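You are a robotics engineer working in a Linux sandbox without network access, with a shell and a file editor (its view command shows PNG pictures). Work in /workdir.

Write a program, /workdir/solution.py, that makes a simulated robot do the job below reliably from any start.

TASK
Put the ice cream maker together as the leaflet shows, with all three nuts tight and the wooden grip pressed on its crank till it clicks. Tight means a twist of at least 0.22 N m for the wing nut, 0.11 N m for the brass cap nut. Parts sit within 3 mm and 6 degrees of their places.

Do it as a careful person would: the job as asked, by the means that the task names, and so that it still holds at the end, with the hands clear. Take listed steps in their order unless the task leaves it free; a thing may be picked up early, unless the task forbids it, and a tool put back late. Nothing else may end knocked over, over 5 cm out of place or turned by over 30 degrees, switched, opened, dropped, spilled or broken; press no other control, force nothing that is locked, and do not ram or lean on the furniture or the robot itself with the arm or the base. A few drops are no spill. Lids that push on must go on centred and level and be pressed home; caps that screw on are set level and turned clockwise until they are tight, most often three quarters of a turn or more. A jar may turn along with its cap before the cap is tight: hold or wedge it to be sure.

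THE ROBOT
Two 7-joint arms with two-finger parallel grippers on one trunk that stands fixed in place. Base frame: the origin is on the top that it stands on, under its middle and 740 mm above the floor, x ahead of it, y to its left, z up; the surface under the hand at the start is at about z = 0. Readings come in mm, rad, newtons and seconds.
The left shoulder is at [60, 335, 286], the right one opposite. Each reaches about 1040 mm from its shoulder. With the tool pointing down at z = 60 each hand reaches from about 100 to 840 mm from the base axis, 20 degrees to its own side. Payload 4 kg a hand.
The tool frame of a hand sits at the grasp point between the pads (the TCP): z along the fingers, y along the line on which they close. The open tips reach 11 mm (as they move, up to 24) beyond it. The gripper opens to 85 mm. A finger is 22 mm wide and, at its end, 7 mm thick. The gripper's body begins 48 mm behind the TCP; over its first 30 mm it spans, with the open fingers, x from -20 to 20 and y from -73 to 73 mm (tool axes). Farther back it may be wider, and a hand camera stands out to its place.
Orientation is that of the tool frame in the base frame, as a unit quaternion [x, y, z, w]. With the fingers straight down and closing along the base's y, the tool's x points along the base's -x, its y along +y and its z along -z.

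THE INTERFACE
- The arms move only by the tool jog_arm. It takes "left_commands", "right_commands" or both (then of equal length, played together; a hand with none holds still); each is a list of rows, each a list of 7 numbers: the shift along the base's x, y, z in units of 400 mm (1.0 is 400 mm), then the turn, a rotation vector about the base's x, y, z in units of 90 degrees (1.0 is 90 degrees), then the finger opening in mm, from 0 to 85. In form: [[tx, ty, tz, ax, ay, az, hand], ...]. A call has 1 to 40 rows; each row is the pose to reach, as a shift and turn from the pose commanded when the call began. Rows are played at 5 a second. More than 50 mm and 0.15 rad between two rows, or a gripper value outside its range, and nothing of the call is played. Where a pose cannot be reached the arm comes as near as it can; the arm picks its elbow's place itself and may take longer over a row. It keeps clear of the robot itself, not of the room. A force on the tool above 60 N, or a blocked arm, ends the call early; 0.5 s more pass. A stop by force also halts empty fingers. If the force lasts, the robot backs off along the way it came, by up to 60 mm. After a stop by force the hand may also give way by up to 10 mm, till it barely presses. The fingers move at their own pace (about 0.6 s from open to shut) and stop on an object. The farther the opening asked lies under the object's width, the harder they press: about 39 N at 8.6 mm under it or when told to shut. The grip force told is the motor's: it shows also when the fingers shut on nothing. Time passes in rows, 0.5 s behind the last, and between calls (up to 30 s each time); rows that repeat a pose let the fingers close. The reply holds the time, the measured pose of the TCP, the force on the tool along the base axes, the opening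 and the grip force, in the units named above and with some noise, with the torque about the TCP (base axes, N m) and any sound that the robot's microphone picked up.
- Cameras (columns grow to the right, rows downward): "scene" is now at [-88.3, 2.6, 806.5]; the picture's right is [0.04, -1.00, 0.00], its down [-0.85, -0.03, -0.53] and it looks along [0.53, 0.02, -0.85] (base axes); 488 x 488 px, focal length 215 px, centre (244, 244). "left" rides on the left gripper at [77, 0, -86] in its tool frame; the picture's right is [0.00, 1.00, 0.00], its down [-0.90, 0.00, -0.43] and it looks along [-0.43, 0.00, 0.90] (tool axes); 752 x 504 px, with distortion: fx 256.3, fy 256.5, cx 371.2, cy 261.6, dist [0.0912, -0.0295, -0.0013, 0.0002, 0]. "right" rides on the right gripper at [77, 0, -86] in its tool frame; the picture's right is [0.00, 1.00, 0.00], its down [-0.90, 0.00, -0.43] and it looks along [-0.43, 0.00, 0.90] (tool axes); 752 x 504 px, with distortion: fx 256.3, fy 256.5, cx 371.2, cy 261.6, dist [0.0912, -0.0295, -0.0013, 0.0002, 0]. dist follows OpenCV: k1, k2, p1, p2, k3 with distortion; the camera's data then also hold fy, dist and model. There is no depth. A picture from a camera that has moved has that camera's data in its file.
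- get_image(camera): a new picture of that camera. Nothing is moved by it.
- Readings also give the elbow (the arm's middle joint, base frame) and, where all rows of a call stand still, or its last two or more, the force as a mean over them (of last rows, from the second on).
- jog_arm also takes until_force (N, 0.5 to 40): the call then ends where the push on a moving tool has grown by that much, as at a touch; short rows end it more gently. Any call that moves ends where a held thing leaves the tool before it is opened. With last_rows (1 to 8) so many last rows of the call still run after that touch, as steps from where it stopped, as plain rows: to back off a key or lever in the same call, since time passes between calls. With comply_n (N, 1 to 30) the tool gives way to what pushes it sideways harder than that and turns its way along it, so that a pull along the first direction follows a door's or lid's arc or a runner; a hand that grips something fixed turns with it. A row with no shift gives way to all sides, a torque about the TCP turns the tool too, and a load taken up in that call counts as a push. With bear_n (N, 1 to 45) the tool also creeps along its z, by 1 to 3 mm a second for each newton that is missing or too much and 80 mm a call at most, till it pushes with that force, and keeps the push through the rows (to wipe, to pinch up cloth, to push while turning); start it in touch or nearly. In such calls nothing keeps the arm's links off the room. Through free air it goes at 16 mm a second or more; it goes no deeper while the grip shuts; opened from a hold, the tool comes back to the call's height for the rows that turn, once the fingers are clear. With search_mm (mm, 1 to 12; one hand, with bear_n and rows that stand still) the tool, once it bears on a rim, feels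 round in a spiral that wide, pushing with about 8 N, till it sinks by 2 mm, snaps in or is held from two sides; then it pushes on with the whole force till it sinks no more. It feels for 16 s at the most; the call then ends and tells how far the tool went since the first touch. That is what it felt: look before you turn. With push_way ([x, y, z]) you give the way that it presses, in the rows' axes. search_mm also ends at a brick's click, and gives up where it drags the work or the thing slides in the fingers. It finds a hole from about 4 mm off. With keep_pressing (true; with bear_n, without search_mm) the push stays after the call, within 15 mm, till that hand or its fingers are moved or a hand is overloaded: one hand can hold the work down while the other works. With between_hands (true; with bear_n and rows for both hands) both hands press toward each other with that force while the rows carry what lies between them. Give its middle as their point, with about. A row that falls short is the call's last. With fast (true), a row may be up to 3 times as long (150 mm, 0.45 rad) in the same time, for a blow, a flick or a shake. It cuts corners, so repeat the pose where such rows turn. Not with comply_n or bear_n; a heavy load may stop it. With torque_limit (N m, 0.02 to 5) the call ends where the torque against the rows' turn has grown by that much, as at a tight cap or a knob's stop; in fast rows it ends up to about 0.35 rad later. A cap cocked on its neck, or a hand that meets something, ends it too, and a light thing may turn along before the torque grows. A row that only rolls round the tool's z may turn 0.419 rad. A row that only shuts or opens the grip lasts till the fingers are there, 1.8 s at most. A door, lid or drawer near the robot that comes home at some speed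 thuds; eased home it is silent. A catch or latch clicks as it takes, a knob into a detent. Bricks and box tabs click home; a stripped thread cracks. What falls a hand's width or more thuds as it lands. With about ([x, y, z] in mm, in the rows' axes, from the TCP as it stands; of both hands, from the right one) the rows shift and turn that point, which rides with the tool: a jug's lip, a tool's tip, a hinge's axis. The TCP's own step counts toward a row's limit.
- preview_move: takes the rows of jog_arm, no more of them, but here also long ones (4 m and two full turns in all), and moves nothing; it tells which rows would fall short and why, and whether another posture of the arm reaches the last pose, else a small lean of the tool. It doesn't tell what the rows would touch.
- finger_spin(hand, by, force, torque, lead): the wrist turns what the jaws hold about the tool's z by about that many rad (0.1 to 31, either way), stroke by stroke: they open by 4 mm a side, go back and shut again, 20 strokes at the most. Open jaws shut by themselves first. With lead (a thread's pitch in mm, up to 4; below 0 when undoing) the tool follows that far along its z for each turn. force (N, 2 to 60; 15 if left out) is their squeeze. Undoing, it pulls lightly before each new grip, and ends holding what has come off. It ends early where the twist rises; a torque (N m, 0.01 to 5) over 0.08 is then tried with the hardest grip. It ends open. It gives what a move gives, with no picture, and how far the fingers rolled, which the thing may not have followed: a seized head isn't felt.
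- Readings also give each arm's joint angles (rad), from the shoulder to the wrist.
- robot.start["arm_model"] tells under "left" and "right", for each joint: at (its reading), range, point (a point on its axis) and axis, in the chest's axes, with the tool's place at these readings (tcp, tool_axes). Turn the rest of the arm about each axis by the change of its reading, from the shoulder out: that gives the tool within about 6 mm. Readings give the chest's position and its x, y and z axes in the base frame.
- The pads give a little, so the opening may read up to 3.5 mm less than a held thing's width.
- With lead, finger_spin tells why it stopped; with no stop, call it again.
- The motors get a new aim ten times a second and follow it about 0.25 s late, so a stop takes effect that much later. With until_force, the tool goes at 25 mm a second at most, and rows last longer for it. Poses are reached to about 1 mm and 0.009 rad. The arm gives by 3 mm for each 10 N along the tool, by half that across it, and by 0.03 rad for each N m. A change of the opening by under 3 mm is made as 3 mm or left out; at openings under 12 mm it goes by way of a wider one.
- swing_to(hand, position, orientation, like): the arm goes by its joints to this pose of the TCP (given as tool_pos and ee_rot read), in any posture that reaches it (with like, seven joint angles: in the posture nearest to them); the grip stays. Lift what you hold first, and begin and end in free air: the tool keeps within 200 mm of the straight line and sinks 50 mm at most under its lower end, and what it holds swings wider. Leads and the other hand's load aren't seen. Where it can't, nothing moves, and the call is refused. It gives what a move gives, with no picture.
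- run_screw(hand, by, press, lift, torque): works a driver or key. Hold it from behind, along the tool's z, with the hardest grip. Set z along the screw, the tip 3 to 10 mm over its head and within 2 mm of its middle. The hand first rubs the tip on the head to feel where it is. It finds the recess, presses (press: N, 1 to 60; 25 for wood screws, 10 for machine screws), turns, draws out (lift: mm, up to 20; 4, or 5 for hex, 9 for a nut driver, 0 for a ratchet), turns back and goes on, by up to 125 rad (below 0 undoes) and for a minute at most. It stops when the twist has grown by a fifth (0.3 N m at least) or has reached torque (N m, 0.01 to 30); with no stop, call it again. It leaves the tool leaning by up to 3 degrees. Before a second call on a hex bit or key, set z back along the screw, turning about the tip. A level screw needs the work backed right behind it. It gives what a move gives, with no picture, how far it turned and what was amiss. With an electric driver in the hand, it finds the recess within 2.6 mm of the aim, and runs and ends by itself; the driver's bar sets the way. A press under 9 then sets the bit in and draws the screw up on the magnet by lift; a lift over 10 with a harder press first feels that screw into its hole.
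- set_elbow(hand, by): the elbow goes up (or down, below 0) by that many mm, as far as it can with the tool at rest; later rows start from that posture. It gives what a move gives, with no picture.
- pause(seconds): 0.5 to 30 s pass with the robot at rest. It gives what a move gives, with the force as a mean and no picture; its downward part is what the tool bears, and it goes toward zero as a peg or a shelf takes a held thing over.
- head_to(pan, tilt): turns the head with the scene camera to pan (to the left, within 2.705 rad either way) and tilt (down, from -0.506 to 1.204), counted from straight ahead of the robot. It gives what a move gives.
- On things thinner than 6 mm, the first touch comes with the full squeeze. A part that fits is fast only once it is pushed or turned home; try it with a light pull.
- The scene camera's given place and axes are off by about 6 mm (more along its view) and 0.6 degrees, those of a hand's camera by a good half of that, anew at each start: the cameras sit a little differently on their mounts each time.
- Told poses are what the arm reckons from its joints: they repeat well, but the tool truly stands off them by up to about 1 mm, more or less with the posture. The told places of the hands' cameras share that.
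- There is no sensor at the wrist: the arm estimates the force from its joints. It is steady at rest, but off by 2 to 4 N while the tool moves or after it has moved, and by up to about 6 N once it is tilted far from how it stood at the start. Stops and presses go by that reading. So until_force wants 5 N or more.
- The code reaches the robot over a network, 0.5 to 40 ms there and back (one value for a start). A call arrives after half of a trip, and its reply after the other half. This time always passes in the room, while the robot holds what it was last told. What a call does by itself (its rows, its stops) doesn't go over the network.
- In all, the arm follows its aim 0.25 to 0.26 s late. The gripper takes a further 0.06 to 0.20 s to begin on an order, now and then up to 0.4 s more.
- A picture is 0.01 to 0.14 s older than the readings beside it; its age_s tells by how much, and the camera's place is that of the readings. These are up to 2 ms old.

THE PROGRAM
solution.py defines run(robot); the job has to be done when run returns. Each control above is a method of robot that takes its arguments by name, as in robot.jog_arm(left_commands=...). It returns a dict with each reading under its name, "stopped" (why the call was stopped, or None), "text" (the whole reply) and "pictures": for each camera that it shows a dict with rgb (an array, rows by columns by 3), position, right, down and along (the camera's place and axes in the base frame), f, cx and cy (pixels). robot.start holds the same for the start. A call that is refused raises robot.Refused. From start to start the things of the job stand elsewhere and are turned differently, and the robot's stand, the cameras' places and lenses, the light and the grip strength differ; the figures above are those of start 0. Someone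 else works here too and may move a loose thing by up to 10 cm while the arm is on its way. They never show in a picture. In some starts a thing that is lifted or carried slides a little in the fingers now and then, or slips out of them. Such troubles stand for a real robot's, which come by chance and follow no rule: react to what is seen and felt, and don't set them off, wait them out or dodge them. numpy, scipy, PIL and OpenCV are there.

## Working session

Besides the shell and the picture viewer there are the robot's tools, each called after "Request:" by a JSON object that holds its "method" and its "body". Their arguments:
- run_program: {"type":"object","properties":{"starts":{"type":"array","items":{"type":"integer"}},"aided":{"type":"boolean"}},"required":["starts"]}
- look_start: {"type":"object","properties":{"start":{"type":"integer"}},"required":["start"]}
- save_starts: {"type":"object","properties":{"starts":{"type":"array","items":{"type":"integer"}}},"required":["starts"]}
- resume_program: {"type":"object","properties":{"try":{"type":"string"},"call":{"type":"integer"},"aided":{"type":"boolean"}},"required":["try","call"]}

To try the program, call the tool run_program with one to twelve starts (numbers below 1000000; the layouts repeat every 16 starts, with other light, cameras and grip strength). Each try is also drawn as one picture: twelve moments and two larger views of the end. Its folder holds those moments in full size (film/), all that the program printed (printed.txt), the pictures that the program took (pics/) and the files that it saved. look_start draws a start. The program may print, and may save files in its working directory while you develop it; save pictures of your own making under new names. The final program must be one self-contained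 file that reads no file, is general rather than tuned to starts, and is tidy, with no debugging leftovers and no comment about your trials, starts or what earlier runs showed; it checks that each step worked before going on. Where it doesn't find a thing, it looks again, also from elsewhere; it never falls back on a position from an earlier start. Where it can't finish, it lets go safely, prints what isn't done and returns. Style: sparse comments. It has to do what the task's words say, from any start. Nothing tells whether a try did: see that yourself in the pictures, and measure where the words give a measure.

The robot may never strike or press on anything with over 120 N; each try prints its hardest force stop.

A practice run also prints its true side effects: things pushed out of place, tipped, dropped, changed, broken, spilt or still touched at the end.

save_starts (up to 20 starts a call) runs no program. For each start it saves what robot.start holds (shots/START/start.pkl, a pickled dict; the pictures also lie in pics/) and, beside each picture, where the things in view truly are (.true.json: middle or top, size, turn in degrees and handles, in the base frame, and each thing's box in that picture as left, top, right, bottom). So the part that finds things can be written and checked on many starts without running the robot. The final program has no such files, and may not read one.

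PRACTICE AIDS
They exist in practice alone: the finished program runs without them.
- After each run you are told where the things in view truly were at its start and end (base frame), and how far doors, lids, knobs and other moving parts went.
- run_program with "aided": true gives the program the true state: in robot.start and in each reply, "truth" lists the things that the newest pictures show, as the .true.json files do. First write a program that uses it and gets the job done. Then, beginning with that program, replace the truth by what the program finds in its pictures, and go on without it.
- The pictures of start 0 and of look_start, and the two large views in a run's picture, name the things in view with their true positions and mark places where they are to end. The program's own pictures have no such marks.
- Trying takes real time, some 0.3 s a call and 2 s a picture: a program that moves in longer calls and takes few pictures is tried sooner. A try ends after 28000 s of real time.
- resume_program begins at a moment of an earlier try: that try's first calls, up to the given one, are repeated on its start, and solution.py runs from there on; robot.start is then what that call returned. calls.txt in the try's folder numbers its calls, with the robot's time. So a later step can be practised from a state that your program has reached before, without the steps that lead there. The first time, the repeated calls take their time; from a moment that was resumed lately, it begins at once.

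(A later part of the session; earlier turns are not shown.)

```bash
cd /workdir && cat src/d_arm.py src/e_parts.py src/f_find.py
```

```text
# ---------------------------------------------------------------- arms

def spin(axis, angles):
    return turn(np.multiply.outer(angles, axis))


def zyz(R):
    return (np.arctan2(R[:, 1, 2], R[:, 0, 2]), np.arccos(np.clip(R[:, 2, 2], -1, 1)),
            np.arctan2(R[:, 2, 1], -R[:, 2, 0]))


class Arm:
    """Kinematics of one arm, for choosing postures."""

    def __init__(self, model, chest):
        self.at = np.array(model["at"])
        self.point = np.array(model["point"]) + chest
        self.axis = unit(model["axis"])
        self.low, self.high = np.array(model["range"]).T
        self.tool = pose(np.array(model["tcp"]) + chest, np.array(model["tool_axes"]).T)
        tools, joints, ways = self.forward(np.zeros((1, 7)))
        self.rest = tools[0, :3, :3]
        self.sign = np.sign(ways[0].sum(1))
        self.shoulder = np.r_[joints[0, 0, :2], joints[0, 1, 2]]
        self.upper, self.fore, self.hand = np.diff(np.r_[joints[0, [1, 3, 5], 2], tools[0, 2, 3]])

    def forward(self, q):
        """Tool poses, joint places and joint axes for rows of joint angles."""
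        R, t = np.tile(np.eye(3), (len(q), 1, 1)), np.zeros((len(q), 3))
        joints, ways = [], []
        for i in range(7):
            joints.append(R @ self.point[i] + t)
            ways.append(R @ self.axis[i])
            R = R @ spin(self.axis[i], q[:, i] - self.at[i])
            t = joints[-1] - R @ self.point[i]
        T = np.tile(np.eye(4), (len(q), 1, 1))
        T[:, :3, :3], T[:, :3, 3] = R @ self.tool[:3, :3], R @ self.tool[:3, 3] + t
        return T, np.stack(joints, 1), np.stack(ways, 1)

    def tool_at(self, q):
        return self.forward(q[None])[0][0]

    def room(self, q):
        return np.minimum(q - self.low, self.high - q)

    def cost(self, q):
        """How near rows of joint angles are to limits and to stretched joints."""
        return (8 * np.sum(np.maximum(0.45 - self.room(q), 0) ** 2, 1) + 0.06 * np.sum(q[:, [0, 2, 4]] ** 2, 1)
                + 6 * np.maximum(0.7 - q[:, 3], 0) ** 2 + 4 * np.maximum(0.35 - np.abs(q[:, 5]), 0))

    def postures(self, T, swivels=np.arange(-75, 76, 15) * DEG):
        """Joint angles that reach the pose with the elbow up, each with a cost."""
        swivel, shoulder_flip, wrist_flip = grid(swivels, [0, 1], [0, 1]).T
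        wrist = np.tile(T[:3, 3] - self.hand * T[:3, 2] - self.shoulder, (len(swivel), 1))
        if not 215 < norm(wrist[0]) < self.upper + self.fore + 5:
            return np.zeros((0, 7)), np.zeros(0)
        for _ in range(3):
            d = np.minimum(norm(wrist), self.upper + self.fore - 0.5)[:, None]
            n = unit(wrist)
            up = unit(EZ - n * n[:, 2:])
            ahead = (d * d + self.upper ** 2 - self.fore ** 2) / (2 * d)
            out = np.cos(swivel)[:, None] * up + np.sin(swivel)[:, None] * np.cross(n, up)
            elbow = ahead * n + np.sqrt(np.maximum(self.upper ** 2 - ahead ** 2, 1)) * out
            e1, e2 = unit(elbow), unit(d * n - elbow)
            R = axes(e1, e2)
            bend = np.arccos(np.clip(np.sum(e1 * e2, 1), -1, 1))
            rest = (R @ spin(EY, bend)).transpose(0, 2, 1) @ T[:3, :3] @ self.rest.T
            q = np.stack([*zyz(R), bend, *zyz(rest)], 1)
            for first, flip in ((0, shoulder_flip), (4, wrist_flip)):
                q[:, [first, first + 2]] += np.pi * flip[:, None]
                q[:, first + 1] *= 1 - 2 * flip
            q = wrap(q * self.sign)
            error = self.forward(q)[0][:, :3, 3] - T[:3, 3]
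            wrist = wrist - error
        good = (norm(error) < 4) & (self.room(q).min(1) > 0.04) & (q[:, 3] > 0.25)
        cost = self.cost(q) + 0.8 * swivel ** 2 + 0.3 * wrist_flip
        order = np.flatnonzero(good)[np.argsort(cost[good])]
        return q[order], cost[order]

    def strain(self, places, pointing):
        """A quick estimate of the postures' cost for many places and directions of the tool."""
        wrist = places - self.hand * pointing - self.shoulder
        d = norm(wrist)[..., None]
        ahead = (d * d + self.upper ** 2 - self.fore ** 2) / (2 * d)
        n = wrist / d
        elbow = ahead * n + np.sqrt(np.maximum(self.upper ** 2 - ahead ** 2, 1)) * unit(EZ - n * n[..., 2:])
        bend = np.arccos(np.clip(np.sum(unit(wrist - elbow) * pointing, -1), -1, 1))
        d = d[..., 0]
        cost = ((d - 520) / 210) ** 4 + 12 * np.maximum(bend - 1.6, 0) ** 2 + 4 * np.maximum(0.35 - bend, 0)
        return np.where((d > 235) & (d < self.upper + self.fore - 6) & (bend < 2.45), cost, np.inf)

    def towards(self, q, T, stiff=300.0):
        """Moves the joints from q as near to the pose as they get; stiff weighs the angles."""
        far, angle = gap(T, self.tool_at(q))
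        weight = np.repeat([1, stiff], 3)
        for k in [*range(int(far / 30 + angle / 0.2) + 1, 0, -1), 1, 1, 1]:
            tools, joints, ways = self.forward(q[None])
            miss = np.r_[T[:3, 3] - tools[0, :3, 3], rotvec_of(T @ inverse(tools[0]))] * weight
            J = np.c_[np.cross(ways[0], tools[0, :3, 3] - joints[0]), ways[0]].T * weight[:, None]
            free = np.clip(self.room(q) / 0.3, 0.15, 1)
            step = free * (J.T @ np.linalg.solve(J * free @ J.T + 100 * np.eye(6), miss / k))
            q = np.clip(q + step / max(1, np.abs(step).max() / 0.3), self.low + 0.05, self.high - 0.05)
            q[3] = max(q[3], 0.25)
        return q

    def follow(self, q, T):
        """The posture that a straight move from q to the pose ends in, or None."""
        q = self.towards(q, T)
        far, angle = gap(T, self.tool_at(q))
        return q if far < 1 and angle < 0.01 else None

    def links(self, q):
        """The middle of the upper arm, the elbow, the wrist and the flange, for rows of angles."""
        tools, joints, _ = self.forward(q)
        return np.concatenate([joints[:, [2, 3, 5]], (tools[:, :3, 3] - 190 * tools[:, :3, 2])[:, None]], 1)

# ---------------------------------------------------------------- the parts
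# Each has its z along its axis, upwards as assembled, and its origin at its underside.

STUD_X, STUD_TOP, RIM_Z, LUG_Z = 110.0, 207.0, 160.0, 180.0


def both_sides(*solids):
    return [s * [k, 1, 1] for s in solids for k in (1, -1)]


def plate(corners, half):
    return np.array([(x, y, z) for x, z in corners for y in (-half, half)], float)


PAIL = Shape([lathe((84, 0), (100, RIM_Z), sides=48),
              *both_sides(box(94, 124, -16, 16, 166, LUG_Z),
                          lathe((4, LUG_Z), (4, STUD_TOP), sides=16, at=(STUD_X, 0)))],
             [ring(88, RIM_Z, 48)])
CAN = Shape([lathe((50, 0), (50, 145), sides=48)], [ring(47.8, 145, 48)])
DASHER = Shape([lathe((1.5, 0), (3.5, 3), (3.5, 10), sides=12), lathe((5, 10), (5, 184.5), sides=16),
                box(-3.8, 3.8, -3.8, 3.8, 184.5, 196.5),
                lathe((2.8, 196.5), (2.8, 207), sides=12),
                *[box(-43, 43, -1.5, 1.5, z - 3, z + 3) for z in (13.5, 48.3, 83.3)],
                *[box(-2, 2, -38, 38, z - 3, z + 3) for z in (14, 115.7)],
                *[box(-2.7, 2.7, y - 3.5, y + 3.5, 12, 119) for y in (-40.5, 40.5)]])
LID = Shape([lathe((47.3, 0), (47.3, 8), sides=48), lathe((53, 8), (53, 11), sides=48), lathe((14.5, 11), (14.5, 26))],
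            [ring(5.5, 26)])
FRAME = Shape([box(-102, 102, -11, 11, 0, 10), lathe((17.5, 0), (17.5, 22)),
               *both_sides(lathe((15, 0), (15, 11), at=(STUD_X, 0)))],
              [ring(5.5, 22), *both_sides(ring(4.6, 11, at=(STUD_X, 0)))])
WING_NUT = Shape([lathe((8.5, 0), (8.5, 15), sides=24),
                  *both_sides(plate([(8, 2.5), (10.5, 2.8), (19.4, 16.3), (18, 24), (11.2, 23), (8, 15.5)], 1.7))],
                 [ring(4, 15, 16)], [ring(4, 0, 16)])
CRANK = Shape([box(-11, 11, -11, 11, 0, 12), box(11, 75, -8, 8, 0, 8), lathe((4, 8), (4, 33), (3, 36), sides=16, at=(65, 0))],
              [np.array([(4.3, 4.3, 12), (-4.3, 4.3, 12), (-4.3, -4.3, 12), (4.3, -4.3, 12)])])
CAP_NUT = Shape([lathe((11.8, 0), (11.8, 15), (8.5, 18.2), (4, 19.9), (0.1, 20.3))], [ring(11.8, 15)])
GRIP = Shape([lathe((10, 0), (10, 30)), lathe(*[(13.3 * np.cos(a), 38 + 13.3 * np.sin(a)) for a in np.arange(-48, 54, 14.4) * DEG])],
             [ring(8, 48.6)], [ring(4.5, 0, 16)])
SLAB = box(-120, 120, -150, 150, 0, 8)
LABEL = np.array([(-42, -149, 8), (42, -149, 8), (42, -136, 8), (-42, -136, 8)], float)
CAN_BOARD = Shape([SLAB, lathe((40, 8), (40, 19), at=(0, -74))], [LABEL])
FRAME_BOARD = Shape([SLAB, box(-114, -61, -76, -64, 8, 18), box(-114, -61, 64, 76, 8, 18)], [LABEL])
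LEAFLET = Shape([np.r_[box(-210, 210, -96, -94, 0, 1), box(-210, 210, 54, 56, 264, 265)],
                 box(-210, 210, -94, 96, 0, 2)])

# The robot's column and the posts of its arms.
STAND = Shape([lathe((44, 0), (44, 85), sides=16), box(-135, 74, -25, 25, 80, 110),
               rod(np.array([0, 0, 120]), np.array([-110, 0, 700]), 22),
               *[lathe((47, 0), (47, 160), (55, 260), (55, 335), sides=16, at=(60, y)) for y in (-330, 330)]])


def staves(profile, count):
    """A hollow wall as convex pieces."""
    rings = np.array([ring(r, z, count) for r, z in profile])
    return [np.r_[rings[:, k - 1], rings[:, k]] for k in range(count)]


def leaning(tilt, side=90):
    """The upward direction in a thing that leans by tilt degrees, with that side of it raised."""
    return level(side * DEG) * np.sin(tilt * DEG) + EZ * np.cos(tilt * DEG)


class Pinch(NamedTuple):
    """A place for the fingers: they close along way on point, which lies depth behind their tips."""
    point: np.ndarray
    way: np.ndarray
    width: float
    depth: float
    cost: float = 0.0


def all_round(height, width, depth, cost=0.0, radius=0.0):
    return [Pinch(height * EZ + radius * way, way, width, depth, cost)
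            for way in ring(1, 0, 24)[:24 if radius else 12]]


class Kind:
    """A sort of thing.

    paint: points within it, by colour. rests: its upward directions when it lies about, the
    usual ones first. folds: how many turns about its axis look alike, 0 for a round thing.
    floor: the usual height of what it lies on. bulk: its shape with its hollows.
    """

    def __init__(self, name, shape, paint, rests=([EZ],), folds=0, floor=4.0, bulk=None, pinches=()):
        self.name, self.shape, self.rests, self.folds, self.floor = name, shape, rests, folds, floor
        self.bulk, self.pinches = bulk or shape, pinches
        self.paint = {colour: np.reshape(points, (-1, 3)).astype(float) for colour, points in paint.items()}
        self.radius = norm(shape.points - shape.middle).max()

    def skin(self):
        return surface(self.shape.solids, np.clip(self.radius / 8, 4, 10))

    def balls_at(self, T, radius=1.0):
        return np.c_[apply(T, self.skin), np.full(len(self.skin), radius)]

    def lowest(self, T):
        return (T[..., 2, :3] @ self.shape.points.T).min(-1) + T[..., 2, 3]

    def likes(self, rest, upward):
        """The rest, turned about the thing's axis as far as it looks alike, nearest to upward."""
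        if self.folds == 0:
            return unit(upward * [1, 1, 0] + 1e-9 * EX) * norm(rest[:2]) + rest[2] * EZ
        return rest * [-1, -1, 1] if self.folds == 2 and rest[:2] @ upward[:2] < 0 else rest

    def nearest(self, rests, upward):
        return max((self.likes(rest, upward) for rest in rests), key=lambda rest: rest @ upward)

    def resting(self, upward, yaw, floor):
        """The pose in which it lies on that level with its middle over the origin."""
        T = pose(R=turn(yaw * EZ) @ axes(upward, EX if abs(upward[0]) < 0.9 else EY).T)
        return shifted(T, [*-apply(T, self.shape.middle)[:2], floor - self.lowest(T)])

    def yaws(self, upward, step):
        folds = self.folds if upward[2] ** 2 > 0.9999 else 1
        return np.linspace(0, 2 * np.pi / folds, round(2 * np.pi / folds / step), False) if folds else [0.0]

    def twin(self, T, like):
        """Of the poses that look just like T, the one nearest to like."""
        R = T[:3, :3].T @ like[:3, :3]
        yaw = np.arctan2(R[1, 0] - R[0, 1], R[0, 0] + R[1, 1])
        return T @ upright(0, yaw - wrap(yaw, 2 * np.pi / self.folds) if self.folds else yaw)

    def grasps(self):
        """Tool poses in the thing's frame, each with its pinch."""
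        poses, pinches, small = [], [], self.radius < 35
        rests = np.array([rest * [k, k, 1] for rest in sum(self.rests, []) for k in (1, -1)])
        for pinch, flip in itertools.product(self.pinches, (1, -1)):
            y = unit(pinch.way) * flip
            ways = turn(np.outer(np.arange(24) * 15 * DEG, y)) @ (EY if y[2] else EZ)
            ways = np.r_[ways, rests[np.abs(rests @ y) < 0.01]]
            balls = np.concatenate([hand_balls(round(pinch.width) + play) for play in ((3, 9) if small else (9,))])
            for z in -unit(np.unique(ways.round(3), axis=0)):
                R = axes(z, np.cross(y, z))
                for aside in (0, -3.5, 3.5, -6.5, 6.5) if small and z[2] > -0.99 else (0,):
                    G = pose(pinch.point + R @ [aside, 0, pinch.depth - tip_reach(pinch.width)], R)
                    if not self.bulk.meets(apply(G, balls[:, :3]), balls[:, 3]):
                        poses.append(G)
                        pinches.append(pinch._replace(cost=pinch.cost + 0.03 * abs(aside)))
        return np.array(poses), pinches


def on_axis(*heights):
    return np.outer(heights, EZ)


pail_kind = Kind(
    "pail", PAIL,
    {"pail": np.r_[ring(94, RIM_Z, 12), ring(60, 130, 4)], "red": grid([-118, -104, 104, 118], [-9, 9], [176])},
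    folds=2, floor=0,
    bulk=Shape(staves([(72, 0), (85, 0), (88, RIM_Z), (101, RIM_Z)], 16) + PAIL.solids[1:]
               + both_sides(plate([(90, 85), (99, 85), (116, 166), (98, 166)], 16))))
leaflet_kind = Kind(
    "leaflet", LEAFLET,
    {"paper": [(x, -96 + 0.57 * z, z) for x, z in grid(np.arange(-200, 201, 80), [10, 90, 170, 255])],
     "table": np.r_[grid(np.arange(-200, 201, 100), [-110, 110], [0]), grid([-224, 224], [-90, 0, 90], [0])]},
    folds=1, floor=0, bulk=Shape([LEAFLET.points]))
board_paint = {"board": grid(np.arange(-112, 113, 56), np.arange(-130, 141, 54), [8]),
               "paper": grid([-36, 36], [-142], [8])}
board_kinds = [Kind("board", shape, board_paint, folds=1, floor=0) for shape in (CAN_BOARD, FRAME_BOARD)]
can_kind = Kind(
    "can", CAN, {"steel": np.r_[ring(43, 145, 12), ring(22, 145, 4)]}, ([EZ, leaning(8)], [leaning(90)]),
    bulk=Shape(staves([(47.8, 0), (50, 0), (47.8, 145), (50, 145)], 16)), pinches=all_round(135, 2.5, 12, radius=49))
dasher_kind = Kind(
    "dasher", DASHER,
    {"steel": np.r_[on_axis(*range(10, 200, 20)), grid([-36, 36], [0], [13.5, 48.3, 83.3])],
     "beech": grid([0], [-41, 41], [25, 50, 75, 105])},
    ([leaning(90, 45), leaning(90, 135)], [leaning(tilt, side) for tilt in (80, 102) for side in (45, 135)],
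     [leaning(tilt, side) for tilt in (15, 30, 45, 62) for side in (0, 45, 90, 135)]),
    folds=2, pinches=all_round(168, 10, 12, 0.3) + all_round(138, 10, 12) + all_round(178, 10, 6, 1.5))
lid_kind = Kind(
    "lid", LID, {"bright": np.r_[ring(46, 10, 12), ring(28, 10, 6)]}, ([EZ], [leaning(8), leaning(160), -EZ]),
    pinches=all_round(19, 29, 6.5) + all_round(21, 29, 4.5, 0.5))
frame_kind = Kind(
    "frame", FRAME, {"red": np.r_[grid([-119, -90, -60, -30, 30, 60, 90, 119], [-5, 5], [8]), ring(12, 20, 4)]},
    ([EZ, leaning(6, 0)], [leaning(90), leaning(174, 0)]), folds=2, floor=12,
    pinches=[Pinch(13 * EZ, EY, 35, 9), *all_round(17, 35, 5, 0.6)])
crank_kind = Kind(
    "crank", CRANK, {"dark": np.r_[grid([-8, 8], [-8, 8], [10]), grid([20, 35, 50, 71], [-4, 4], [6])]},
    ([EZ], [leaning(90, 90), leaning(90, -90), leaning(160, 0)]), folds=1, floor=8,
    pinches=[Pinch(7 * EZ, EY, 22, 5), Pinch(np.array([30, 0, 5]), EY, 16, 3.5, 0.8)])
cap_kind = Kind(
    "cap nut", CAP_NUT, {"brass": np.r_[ring(7, 10, 6), on_axis(14)]}, ([EZ], [leaning(90), -EZ]),
    pinches=all_round(10, 23.5, 6.5))
grip_kind = Kind(
    "grip", GRIP, {"beech": np.r_[ring(6, 5, 3), ring(6, 20, 3), ring(8, 38, 4), on_axis(44)]},
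    ([leaning(85), leaning(72), leaning(99), EZ],), pinches=all_round(38, 26.5, 7) + all_round(12, 20.6, 6))
wing_kind = Kind(
    "wing nut", WING_NUT, {"steel": [(-15, 0, 18), (15, 0, 18), (-10, 0, 10), (10, 0, 10), (0, 0, 4), (0, 0, 11)]},
    ([leaning(90), leaning(127), EZ], [*[leaning(90, side) for side in (70, 80, 100, 110)], -EZ]), folds=2,
    pinches=[Pinch(9 * EZ, EY, 17, 6.5), Pinch(17 * EZ, EX, 38.5, 4.5),
             *[Pinch(17 * EZ, level(a * DEG), 38, 4.5 + abs(a) / 6.8, 2.0) for a in (-10, 10, -20, 20)],
             *[Pinch(np.array([0, y, 7.5]), EZ, 15, 2.7, 1.0) for y in (-5.5, 5.5)]])


# ---------------------------------------------------------------- their places in the machine
# The pail's frame has its x along the studs and its y towards the label.

CAN_Z, FOOT_Z, LID_Z, FRAME_Z, CRANK_Z, SHAFT_TOP = 16.0, 19.5, 153.0, 181.0, 204.0, 226.5
PIN_X, PIN_FOOT, PIN_TOP = 65.0, 8.0, 36.0
SQUARE_PLAY = 8 * DEG
CRANK_YAW = 90 * DEG + SQUARE_PLAY


class Seat(NamedTuple):
    """Where a part may go, from how high it is lowered, and which grasps will do for that."""
    places: np.ndarray
    rise: float
    allows: object


class Thread(NamedTuple):
    """The heights of a nut when set on and when home, and how it is turned."""
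    start: float
    home: float
    pitch: float
    stroke: float
    squeeze: float
    torque: float


def all_ways(place, count=24, first=0.0):
    return np.array([upright(place, first + k * 2 * np.pi / count) for k in range(count)])


def from_above(degrees, suits=lambda grasp, pinch: True):
    return lambda grasp, pinch: -grasp[2, 2] > np.cos(degrees * DEG) and suits(grasp, pinch)


THREADS = {wing_kind: Thread(200.6, 193.0, 1.25, np.pi / 2, 30, 0.4), cap_kind: Thread(222.0, 216.0, 1.0, 12.0, 15, 0.2)}
SEATS = {
    can_kind: Seat(all_ways(CAN_Z * EZ), 205, from_above(20)),
    dasher_kind: Seat(all_ways(FOOT_Z * EZ, 4, CRANK_YAW), 200,
                      from_above(65, lambda grasp, pinch: pinch.point[2] > 150 and grasp[2, 0] < 0.01)),
    lid_kind: Seat(all_ways(LID_Z * EZ), 95, from_above(10)),
    frame_kind: Seat(all_ways(FRAME_Z * EZ, 2), 65, from_above(20)),
    wing_kind: Seat(np.concatenate([all_ways([x, 0, THREADS[wing_kind].start]) for x in (STUD_X, -STUD_X)]), 35,
                    from_above(1, lambda grasp, pinch: pinch.way[1] == 1)),
    crank_kind: Seat(all_ways(CRANK_Z * EZ, 1, CRANK_YAW), 45, from_above(1, lambda grasp, pinch: pinch.point[0] == 0)),
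    cap_kind: Seat(all_ways(THREADS[cap_kind].start * EZ), 35, from_above(1)),
    grip_kind: Seat(all_ways([0, PIN_X, CRANK_Z + PIN_FOOT]), 50, from_above(1, lambda grasp, pinch: pinch.point[2] > 30)),
}


# ---------------------------------------------------------------- finding things

class Scan:
    """What several views show of a patch of the table, on level planes."""

    def __init__(self, views, low, high, step, known=(), table=None):
        self.views, self.step, self.known = views, step, known
        self.axes = [np.arange(low[i], high[i], step) for i in (0, 1)]
        self.places = grid(*self.axes, [0.0])
        self.size = (len(self.axes[0]), len(self.axes[1]))
        self.covers = [np.minimum(v.robot_cover, v.cover([*known, *([(v.gripper, v.tool)] if v.gripper else [])]))
                       for v in views]
        self.allowed = np.ones(self.size, bool)
        if table is not None:
            self.allowed = (depth_within(table, self.places) > -25).reshape(self.size)
        self.layers = {}

    def layer(self, colour, z):
        """The share of the views in which each place at this height has the colour."""
        z = round(z / self.step / 1.5) * self.step * 1.5
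        if (colour, z) not in self.layers:
            X, total, weight = self.places + z * EZ, 0, 0.3
            for view, cover in zip(self.views, self.covers):
                free, uv = view.before(X, cover)
                w = (free * (600 / norm(X - view.eye)) ** 2).reshape(self.size)
                uv = uv.astype(np.float32).reshape(*self.size, 2)
                total, weight = total + w * cv2.remap(view.colour(colour), uv, None, cv2.INTER_LINEAR), weight + w
            self.layers[colour, z] = np.float32((total + 0.1) / weight)
        return self.layers[colour, z]

    def mean_at(self, colour, points):
        total = 0
        for x, y, z in points:
            shift = np.float32([[1, 0, -round(y / self.step)], [0, 1, -round(x / self.step)]])
            total += cv2.warpAffine(self.layer(colour, z), shift, self.size[::-1], flags=cv2.INTER_NEAREST)
        return total / len(points)

    def matches(self, kind, T, count):
        """The places at which the kind, turned like T, has its colours within it and not around it."""
        score = np.average([self.mean_at(colour, apply(T, points)) for colour, points in kind.paint.items()],
                           0, [len(points) for points in kind.paint.values()]).astype(np.float32)
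        ways, corners = ring(1, 0, 10), apply(T, kind.shape.points)
        around = corners[(corners @ ways.T).argmax(0)] + (5 + 1.5 * self.step) * ways
        score = (score - 0.5 * self.mean_at(next(iter(kind.paint)), around)) * self.allowed
        for _ in range(count):
            i, j = np.unravel_index(score.argmax(), self.size)
            yield score[i, j], shifted(T, [self.axes[0][i], self.axes[1][j], 0])
            cv2.circle(score, (int(j), int(i)), int(20 / self.step) + 2, 0, -1)


def depth_within(polygon, X):
    """How far the points lie within a convex polygon, given by the equations of its sides."""
    return -(X[..., :2] @ polygon[:, :2].T + polygon[:, 2]).max(-1)


def find_table(views):
    scan = Scan(views, (-300, -900), (1100, 800), 10)
    green = cv2.morphologyEx(np.uint8(scan.layer("table", 0) > 0.55), cv2.MORPH_OPEN, np.ones((3, 3)))
    _, labels, stats, _ = cv2.connectedComponentsWithStats(green)
    top = (stats[labels, cv2.CC_STAT_AREA] > 100) & (green > 0)
    if not top.any():
        raise Trouble("the table is not to be seen")
    corners = cv2.boxPoints(cv2.minAreaRect(np.float32(scan.places[top.ravel(), :2])))
    return ConvexHull(corners).equations


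def colour_fit(kind, T, views, others=()):
    """The share of the kind's painted points that have their colours in the pictures."""
    values = [0.0]
    for view in views:
        for colour, points in kind.paint.items():
            X = apply(T, points)
            values += list(sample(view.colour(colour), view.project(X[view.shows(X, others)])))
    return float(np.sum(values) / (len(values) - 0.5))


def likeness(kind, T, views, others=()):
    """From 0 to 1: how well the pictures show such a thing at this pose."""
    return support(kind.shape, T, views, others) * np.sqrt(colour_fit(kind, T, views, others))


def best_views(kind, T, views, others=(), count=3):
    X = apply(T, kind.skin[::len(kind.skin) // 20])
    worth = np.array([v.shows(X, others).mean() / norm(X.mean(0) - v.eye) for v in views])
    return [views[k] for k in np.argsort(-worth)[:count] if worth[k] > 0.35 * worth.max()]


def lying_near(kind, T):
    """A prior for a thing that rests about at this pose."""
    if kind.floor == 0:
        return near(T, np.array([30, 30, 0.3]), np.array([0.002, 0.002, 0.3]))
    return near(T, np.array([15, 15, 5.0]), np.array([0.12, 0.12, 0.3]))


def fitted(kind, T, views, others=()):
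    T = refine(kind.shape, T, views, lying_near(kind, T), others)
    return likeness(kind, T, views, others), T


def pinpoint(kind, T, views, others=()):
    """Corrects the place and heading of a thing whose height and tilt are known."""
    return refine(kind.shape, T, views, near(T, np.array([5, 5, 0.2]), np.array([0.004, 0.004, 0.1])), others)


def rivals(kind, T, views, others):
    """Fits that are easily mistaken for this one: turned about, and shifted lengthwise."""
    views = best_views(kind, T, views, others)
    lengthwise = T[:3, np.ptp(kind.shape.points, axis=0).argmax()] * [1, 1, 0]
    shifts = np.outer(np.linspace(-0.4, 0.4, 101) * kind.radius, lengthwise)
    starts = turned(T, np.pi * EZ, apply(T, kind.shape.middle)), slide(kind.shape, T, views, shifts, others)[1]
    return [fitted(kind, start, views, others) for start in starts]


def search(kind, scan, others=(), enough=0.5):
    """The pose at which the scan shows such a thing best, with its likeness."""
    best = (0.0, None)
    turn_step = np.clip(14 / kind.radius, 6 * DEG, 24 * DEG)
    for rests in kind.rests:
        turns = [kind.resting(upward, yaw, kind.floor) for upward in rests for yaw in kind.yaws(upward, turn_step)]
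        count = max(3 if kind.radius < 60 else 1, 10 // len(turns))
        guesses = [found for T in turns for found in scan.matches(kind, T, count)]
        guesses.sort(key=lambda guess: -guess[0])
        slid = []
        for score, T in guesses[:90 if kind.radius < 60 else 30]:
            views = best_views(kind, T, scan.views, others)
            if score > max(0.12, 0.55 * guesses[0][0]) and views:
                edges, T = slide(kind.shape, T, views, spread(2 * scan.step, scan.step / 2), others)
                slid.append((edges * np.sqrt(score), T, views))
        fits = [fitted(kind, T, views, others) for _, T, views in sorted(slid, key=lambda item: -item[0])[:6]]
        best = max([best, *fits], key=lambda fit: fit[0])
        if best[1] is not None:
            best = max(best, *rivals(kind, best[1], scan.views, others), key=lambda fit: fit[0])
        if best[0] > enough:
            break
    return best
```

```bash
cd /workdir && cat src/g_hand.py src/h_cell.py
```

```text
# ---------------------------------------------------------------- moving a hand

def back(T, distance):
    return shifted(T, -distance * T[:3, 2])


def up(T, height):
    return shifted(T, height * EZ)


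def along_line(A, B, step, turn_step=0.14):
    """Poses from just after A up to B."""
    shift, rotvec = B[:3, 3] - A[:3, 3], rotvec_of(B @ inverse(A))
    n = int(max(norm(shift) / step, norm(rotvec) / turn_step)) + 1
    return [moved_by(A, np.r_[shift, rotvec] * k / n) for k in range(1, n + 1)]


def carried(balls, tools):
    """The balls at each of these poses, as places and radii."""
    tools = np.reshape(tools, (-1, 4, 4))
    X = balls[:, :3] @ tools[:, :3, :3].transpose(0, 2, 1) + tools[:, None, :3, 3]
    return X, np.tile(balls[:, 3], (len(tools), 1))


class Hand:
    """One arm with its gripper and camera."""

    def __init__(self, cell, side):
        self.cell, self.side = cell, side
        start = cell.reply
        self.arm = Arm(start["arm_model"][side], start["chest position"])
        self.told_mount = inverse(self.tool) @ told_camera(start["pictures"][side])
        self.mount, self.tint = self.told_mount, USUAL_TINT
        self.opening = self.release_opening = 85.0
        self.held, self.hold, self.pinch = None, None, None
        self.outward = 1 if side == "left" else -1
        self.home = self.arm.postures(tool_down([300, 470 * self.outward, 420], 0.5 * self.outward))[0][0]

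    def reading(self, name):
        return np.array(self.cell.reply[f"{self.side}_{name}"], float)

    @property
    def tool(self):
        return pose(self.reading("tool_pos"), Rotation.from_quat(self.reading("ee_rot")).as_matrix())

    @property
    def q(self):
        return self.reading("joint angles")

    @property
    def width(self):
        return float(self.reading("width"))

    @property
    def part(self):
        return self.tool @ self.hold

    @property
    def other(self):
        return self.cell.hands[self.side == "left"]

    def view_of(self, picture):
        tool = told_camera(picture) @ inverse(self.told_mount)
        robot = [(STAND, np.eye(4)), self.other.as_obstacle(), (Shape(self.as_obstacle()[0].solids[:2]), np.eye(4))]
        return View(picture, tool @ self.mount, tool, self.width, robot, self.tint)

    def calibrate(self, views):
        """Finds the camera's true place and hue from views with open fingers, and corrects these."""
        self.mount = finger_mount(views)
        self.tint = table_tint(views)
        return [View(v.picture, v.tool @ self.mount, v.tool, 85, v.robot, self.tint) for v in views]

    def view_from(self, T):
        """What the camera would cover with the tool at this pose."""
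        return View(self.cell.robot.start["pictures"][self.side], T @ self.mount, T, self.width)

    def look(self):
        self.rows([(0 * EZ, 0 * EZ, self.opening)])
        return self.view_of(self.cell.robot.get_image(camera=self.side)["pictures"][self.side])

    # what is in the way

    def as_obstacle(self):
        tool, points = self.tool, self.arm.links(self.q[None])[0]
        rods = [rod(a, b, 47) for a, b in zip(np.r_[[self.arm.shoulder], points[1:3]], points[1:])]
        hand = [apply(tool, s) for s in gripper_shape(round(self.width)).solids + WRIST]
        return Shape(rods + hand), np.eye(4)

    def links_clear(self, q, obstacles):
        points = self.arm.links(np.reshape(q, (-1, 7)))
        X = points[:, :-1] + np.linspace(0, 1, 7)[:, None, None, None] * np.diff(points, axis=1)
        return is_clear(X, np.full(X.shape[:-1], 60.0), obstacles)

    def own_balls(self):
        balls = hand_balls(2 * round(min(self.width, 84) / 2))
        return balls if self.held is None else np.r_[balls, self.held.kind.balls_at(self.hold)]

    def swing_clear(self, start, goal, obstacles, margin):
        levers = np.array([700, 700, 500, 500, 300, 300, 150])
        q = np.linspace(start, goal, int(norm((goal - start) * levers) / 30) + 2)
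        X, radius = carried(self.own_balls(), self.arm.forward(q)[0])
        return self.links_clear(q, obstacles) and is_clear(X, radius + margin, obstacles)

    def line_clear(self, A, B, obstacles, margin=0.0):
        """The margin is taken up over the first stretch of the way."""
        way = along_line(A, B, 10)
        X, radius = carried(self.own_balls(), way)
        return is_clear(X, radius + np.minimum(np.arange(len(way)) * 2.5, margin)[:, None], obstacles)

    def exits(self, q, obstacles, margin):
        """Postures in free air to which a straight move leads from q, the nearest first."""
        tool = self.arm.tool_at(q)
        for height in (0, 50, 110, 180, 270):
            for aside in (0 * EZ, *ring(0.4 * height, 0, 8), *ring(height, 0, 8)) if height else (0 * EZ,):
                end = self.arm.towards(q, shifted(tool, height * EZ + aside), 60.0) if height else q
                if self.swing_clear(end, end, obstacles, margin):
                    if self.line_clear(tool, self.arm.tool_at(end), obstacles, margin / 2 - 10):
                        yield end
                        break

    def route(self, goal, obstacles):
        """Postures to swing through, from one straight out of here to one straight before the goal."""
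        for margin in (40, 20):
            ends = self.exits(self.q, obstacles, margin), self.exits(goal, obstacles, margin)
            first, last = [], []
            for _ in range(5):
                for found, more in zip((first, last), ends):
                    found.extend(itertools.islice(more, 1))
                if first and last and self.swing_clear(first[-1], last[-1], obstacles, margin):
                    return first[-1], last[-1]
            halves = [next((q for q in found if self.swing_clear(q, self.home, obstacles, margin)), None)
                      for found in (first, last)]
            if all(q is not None for q in halves):
                return halves[0], self.home, halves[1]
        raise Trouble(f"no free way for the {self.side} arm")

    def posture_for(self, T, obstacles, onward=()):
        """A posture at the pose from which each run of poses in onward can be followed.

        Gives the postures at the pose and at the ends of the runs, or None.
        """
        options, cost = self.arm.postures(T)
        cost = cost + 0.1 * norm((options - self.q)[:, :6])
        for q in options[np.argsort(cost)[:5]]:
            found = [q]
            for run in onward:
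                found.append(q)
                for U in run:
                    found[-1] = None if found[-1] is None else self.arm.follow(found[-1], U)
                if found[-1] is None:
                    break
            else:
                if self.links_clear(found, obstacles):
                    return found
        return None

    # calls to the robot

    def note(self, reply):
        self.cell.reply = reply
        self.cell.sounds += str(reply.get("heard", ""))
        return reply["stopped"]

    def rows(self, steps, **options):
        """Plays steps of (shift, rotation vector, opening), counted from where the tool is."""
        rows = [[*map(float, np.r_[shift / 400, rotvec / (np.pi / 2), opening])] for shift, rotvec, opening in steps]
        self.opening = rows[-1][6]
        return self.note(self.cell.robot.jog_arm(**{f"{self.side}_commands": rows}, **options))

    def line(self, T, step=40.0, rest=1, **options):
        """Goes straight to the pose; gives the reason if the robot stopped early."""
        A = self.tool
        step = max(step, gap(A, T)[0] / 36)
        steps = [(U[:3, 3] - A[:3, 3], rotvec_of(U @ inverse(A)), self.opening) for U in along_line(A, T, step)]
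        return self.rows(steps + steps[-1:] * rest, **options)

    def move(self, T, step=40.0, within=3.0):
        """Goes straight to the pose and makes sure that it got there."""
        for _ in range(3):
            stopped = self.line(T, step)
            far, angle = gap(self.tool, T)
            if stopped or far + 100 * angle < within:
                break
        if stopped or far + 100 * angle > 5 + 2 * within:
            raise Trouble(f"the {self.side} hand did not get there ({stopped or 'out of reach'})")

    def jaws(self, opening):
        self.rows([(0 * EZ, 0 * EZ, np.clip(opening, 0, 85))] * 3)

    def roll(self, angle):
        """Turns clockwise about the tool's own axis."""
        count = int(abs(angle) / 0.35) + 1
        shares = np.r_[1:count + 1, count] / count
        self.rows([(0 * EZ, share * angle * self.tool[:3, 2], self.opening) for share in shares])

    def press(self, force):
        return self.rows([(0 * EZ, 0 * EZ, self.opening)] * 8, bear_n=force, push_way=[0, 0, -1])

    def spin(self, **options):
        """Screws clockwise; gives how far the fingers rolled and whether the twist stopped them."""
        stopped = self.note(self.cell.robot.finger_spin(hand=self.side, **options))
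        self.opening = self.width
        if stopped and "twist" not in stopped:
            raise Trouble(f"the {self.side} hand could not turn on ({stopped})")
        return abs(self.cell.reply["fingers rolled"]), bool(stopped)

    def swing(self, q, splits=4):
        """Goes by the joints, in legs short enough to keep close to a straight line."""
        tools = self.arm.forward(np.linspace(self.q, q, 9))[0]
        places = tools[:, :3, 3]
        straight = (norm(places - np.linspace(places[0], places[-1], 9)).max() < 130
                    and places[:, 2].min() > places[[0, -1], 2].min() - 25)
        if straight:
            try:
                stopped = self.note(self.cell.robot.swing_to(
                    hand=self.side, position=places[-1].tolist(), like=q.tolist(),
                    orientation=Rotation.from_matrix(tools[-1, :3, :3]).as_quat().tolist()))
            except self.cell.robot.Refused:
                stopped = "nothing moved"
            if not stopped:
                return
            if "nothing moved" not in stopped:
                raise Trouble(f"the {self.side} arm did not get there ({stopped})")
        if splits == 0:
            return self.move(tools[-1], within=12)
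        self.swing((self.q + q) / 2, splits - 1)
        self.swing(q, splits - 1)

    def travel(self, q):
        """Goes to the posture: straight out into free air, by the joints, and straight in."""
        obstacles, goal = [*self.cell.obstacles(), self.other.as_obstacle()], self.arm.tool_at(q)
        if norm(q - self.q) < 0.6 and self.line_clear(self.tool, goal, obstacles, 10):
            return self.move(goal, within=6)
        path = self.route(q, obstacles)
        if norm(path[0] - self.q) > 0.01:
            self.move(self.arm.tool_at(path[0]), within=12)
        for posture in path[1:]:
            self.swing(posture)
        if norm(path[-1] - q) > 0.01:
            self.move(goal, within=6)

    def reach(self, T):
        """Travels to the pose if a posture reaches it."""
        obstacles = [*self.cell.obstacles(), self.other.as_obstacle()]
        found = self.posture_for(T, obstacles)
        if found is None or not is_clear(*carried(self.own_balls(), T), obstacles):
            return False
        self.travel(found[0])
        return True

    def park(self):
        if np.abs(self.q - self.home).max() > 0.2:
            self.travel(self.home)


def is_clear(X, radius, obstacles, margin=0.0):
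    """Whether the balls keep off the table and off the obstacles, each a shape with its pose."""
    X, radius = X.reshape(-1, 3), radius.ravel()
    if len(X) == 0 or np.any(X[:, 2] < radius):
        return len(X) == 0
    low, high = X.min(0) - radius.max() - margin, X.max(0) + radius.max() + margin
    for shape, T in obstacles:
        corners = apply(T, shape.points)
        if np.all((corners.min(0) < high) & (corners.max(0) > low)):
            if shape.meets(apply(inverse(T), X), radius + margin):
                return False
    return True


# ---------------------------------------------------------------- keeping track of things

SURVEY = {"right": [(400, -200, 0.3, -10), (610, -220, 0.6, -3)],
          "left": [(560, 80, 0.7, -10), (330, 150, 0.7, -10), (220, 120, 3.0, -10)]}
UNSEEN = Shape([box(-200, 1100, -900, 900, 0, 270)])
SEEN = 0.5


class Thing:
    """T is its pose while it lies about or sits in the machine, and None while it is held or lost."""

    def __init__(self, kind):
        self.kind, self.T, self.built_in = kind, None, False

    @property
    def middle(self):
        return apply(self.T, self.kind.shape.middle)


class Cell:
    """The robot and what it knows of the table."""

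    def __init__(self, robot):
        self.robot, self.reply, self.sounds = robot, robot.start, ""
        self.hands = [Hand(self, side) for side in HANDS]
        self.table, self.calibrated = None, False
        self.things = [Thing(kind) for kind in (
            pail_kind, leaflet_kind, can_kind, lid_kind, frame_kind, *board_kinds, crank_kind, dasher_kind,
            cap_kind, grip_kind, wing_kind, wing_kind)]
        (self.pail, self.leaflet, self.can, self.lid, self.frame, *self.boards, self.crank, self.dasher,
         self.cap, self.grip) = self.things[:-2]
        self.wing_nuts = self.things[-2:]

    def about(self, *without):
        return [t for t in self.things if t.T is not None and t not in without]

    def obstacles(self, *without):
        found = [(t.kind.bulk, t.T) for t in self.about(*without)] + [(STAND, np.eye(4))]
        return found + [(UNSEEN, np.eye(4))] * (self.pail.T is None or self.leaflet.T is None)

    def occluders(self, *without):
        found = [(t.kind.bulk, t.T) for t in self.about(*without, *self.boards)]
        return found + [(h.held.kind.shape, h.part) for h in self.hands if h.held not in (None, *without)]

    def shift(self, thing, T):
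        """Notes a new pose; what is built in goes along with the pail."""
        if thing.T is not None:
            T = thing.kind.twin(T, thing.T)
            for part in self.about() if thing is self.pail else ():
                if part.built_in:
                    part.T = T @ inverse(thing.T) @ part.T
        thing.T = T

    def seek(self, thing, views, around=None):
        """Searches the views for the thing, all over the table or near a place."""
        kind = thing.kind
        step = 8 if kind.radius > 150 else 4 if around is None or kind.radius > 45 else 2.5
        low, high = (-60, -800), (980, 620)
        if around is not None:
            low, high = around[:2] - 130 - kind.radius, around[:2] + 130 + kind.radius
        inside = [t for t in self.things if t.built_in and thing is self.pail]
        known = [(Shape(t.kind.shape.solids[1:]) if t in self.boards and thing not in self.boards else t.kind.shape, t.T)
                 for t in self.about(thing, *inside)]
        score, T = search(kind, Scan(views, low, high, step, known, self.table), self.occluders(thing, *inside))
        if score < 0.45:
            return 0.0
        self.shift(thing, T)
        return score

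    def seek_boards(self, views):
        """The boards differ only in their rests: the better match of the two is taken first."""
        found = []
        for board in self.boards:
            found.append((self.seek(board, views), board.T))
            board.T = None
        first = int(found[1][0] > found[0][0])
        self.boards[first].T = found[first][1]
        self.seek(self.boards[1 - first], views)

    def overview(self, turn_by):
        """Pictures of the whole table from both hands and from the head."""
        views = []
        for hand in self.hands[::-1]:
            hand.other.park()
            hand.jaws(85)
            own = []
            for x, y, yaw, lean in SURVEY[hand.side]:
                if any(hand.reach(tool_down([x, y, z], yaw + turn_by, lean * DEG)) for z in (335, 365)):
                    own.append(hand.look())
            hand.park()
            own.append(hand.look())
            views += own if self.calibrated else hand.calibrate(own)
        self.calibrated = True
        self.reply = self.robot.head_to(pan=0.0, tilt=1.05)
        picture = self.robot.get_image(camera="scene")["pictures"]["scene"]
        robot = [(STAND, np.eye(4))] + [hand.as_obstacle() for hand in self.hands]
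        scene = View(picture, told_camera(picture), robot=robot)
        scene.tint = table_tint([scene])
        return views, scene

    def survey(self, wanted):
        """Finds all that lies about, and looks again from elsewhere while a wanted thing is missing."""
        for turn_by in (0, 1.3, -1.3):
            views, scene = self.overview(turn_by)
            if self.table is None:
                self.table = find_table([*views, scene])
            for thing in self.things:
                if thing.T is not None and not thing.built_in and not self.follow(thing, views):
                    thing.T = None if thing is not self.pail else thing.T
                    self.seek(thing, views)
                elif thing in self.boards and all(board.T is None for board in self.boards):
                    self.seek_boards([*views, scene])
                elif thing.T is None:
                    self.seek(thing, [*views, scene] if thing.kind.radius > 150 else views)
            missing = [t.kind.name for t in wanted if t.T is None]
            if not missing:
                return views
        raise Trouble(f"the {missing[0]} is not to be found")

    def follow(self, thing, views):
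        """Corrects the thing's pose if the views show it about where it was."""
        kind = thing.kind
        others = self.occluders(thing)
        views = best_views(kind, thing.T, views, others)
        if not views:
            return False
        T = slide(kind.shape, thing.T, views, spread(8, 1.5), others)[1]
        score, T = max((fitted(kind, start, views, others) for start in (thing.T, T)), key=lambda fit: fit[0])
        if score > SEEN:
            self.shift(thing, T)
            return True
        return False

    def floors(self, X, inset=0.0):
        """The height of the table, board or rest under each point."""
        heights = np.zeros(len(X))
        for board in set(self.about()) & set(self.boards):
            local = apply(inverse(board.T), X)[:, :2]
            for low, high in board.kind.shape.bounds[1:]:
                over = np.all((local > low[:2] + inset) & (local < high[:2] - inset), 1)
                heights = np.maximum(heights, over * high[2])
        return heights

    def settle(self, thing, views):
        """Refits the thing as it would rest on what is under it."""
        kind, T, others = thing.kind, thing.T, self.occluders(thing)
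        rests = [(T[:3, :3] @ kind.likes(rest, T[2, :3]), 0.025 * rank)
                 for rank, some in enumerate(kind.rests) for rest in some]
        starts = [(turned(T, unit(np.cross(rest, EZ)) * between(rest, EZ), thing.middle), handicap)
                  for rest, handicap in rests if between(rest, EZ) < 600 * DEG / kind.radius]
        sight = thing.middle - views[-1].eye
        fits = [(0.0, T)]
        for (start, handicap), floor in itertools.product(
                [*starts, (T, 0.03)], np.unique(self.floors(apply(T, kind.skin)))):
            drop = floor - kind.lowest(start)
            if abs(drop) < 9:
                fit = pinpoint(kind, shifted(start, sight * drop / sight[2]), views, others)
                fit = up(fit, floor - kind.lowest(fit))
                X = apply(fit, kind.skin)
                sunk = np.max(self.floors(X, 4) - X[:, 2]) > 2.5
                fits.append((likeness(kind, fit, views, others) - handicap - 0.15 * sunk, fit))
        self.shift(thing, max(fits, key=lambda fit: fit[0])[1])

    def notice(self, view, *without):
        """Catches up with loose things that are in plain view and no longer where they were."""
        for thing in self.about(*without, self.leaflet, *self.boards):
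            if thing.built_in or norm(thing.middle - view.eye) > 400:
                continue
            others = self.occluders(thing)
            plain = view.shows(apply(thing.T, thing.kind.skin[::4]), others).mean() > 0.75
            if plain and likeness(thing.kind, thing.T, [view], others) < 0.2 and not self.follow(thing, [view]):
                self.seek(thing, [view], thing.middle)

    def viewpoints(self, thing, hands):
        """Poses from which a hand camera sees the thing, with their hands, the best first."""
        X = apply(thing.T, thing.kind.skin[::len(thing.kind.skin) // 30])
        distance = 140 + 1.3 * thing.kind.radius
        options = []
        for hand, yaw, lean, far in itertools.product(hands, np.arange(12) * 30 * DEG, (-10, 10, 30), (1, 1.5)):
            T = tool_down(0, yaw, lean * DEG)
            camera = T @ hand.mount
            T = shifted(T, thing.middle - apply(camera, far * distance * unit([0, -0.18, 1])))
            cost = hand.arm.postures(T, np.array([-0.5, 0, 0.5]))[1]
            if len(cost):
                eye = apply(T, hand.mount[:3, 3])
                hidden = np.any([shape.hides(apply(inverse(U), X), apply(inverse(U), eye))
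                                 for shape, U in [(STAND, np.eye(4)), *self.occluders(thing)]], 0).mean()
                options.append((cost[0] + 6 * hidden + 2 * far + gap(T, hand.tool)[0] / 600, hand, T))
        return [option[1:] for option in sorted(options, key=lambda option: option[0])]

    def look_at(self, thing, hands, views=()):
        """A close view of the thing from a direction that the given views do not have."""
        for hand, T in self.viewpoints(thing, hands):
            sight = thing.middle - apply(T, hand.mount[:3, 3])
            if all(between(sight, thing.middle - v.eye) > 25 * DEG for v in views):
                balls = hand_balls(84) + [0, 0, 0, 12]
                if is_clear(*carried(balls, T), self.obstacles()):
                    hand.other.park()
                    if hand.reach(T):
                        if hand.opening < 85:
                            hand.jaws(85)
                        return hand.look()
        raise Trouble(f"no place from which to see the {thing.kind.name}")

    def study(self, thing, views):
        """Takes the thing's pose from the newest close views; gives those that still hold."""
        kind, newest = thing.kind, views[-1:]
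        self.notice(newest[0], thing)
        for some in (views[-3:], newest):
            if (self.follow(thing, some) if kind.radius > 45 else self.seek(thing, some, thing.middle)):
                self.settle(thing, some)
                if likeness(kind, thing.T, newest, self.occluders(thing)) > SEEN - 0.1:
                    return some
        if not self.seek(thing, newest, thing.middle):
            return []
        self.settle(thing, newest)
        return newest

    def examine(self, thing, hands=None):
        """Looks closely from two sides; gives the views."""
        views = []
        for attempt in range(6):
            if thing.T is None:
                self.survey([thing])
            views = self.study(thing, [*views, self.look_at(thing, hands or self.hands, views)])
            if len(views) > 1:
                return views
            if not views and thing is not self.pail:
                thing.T = None
            elif not views:
                self.survey([thing])
        raise Trouble(f"the {thing.kind.name} is not to be made out")
```

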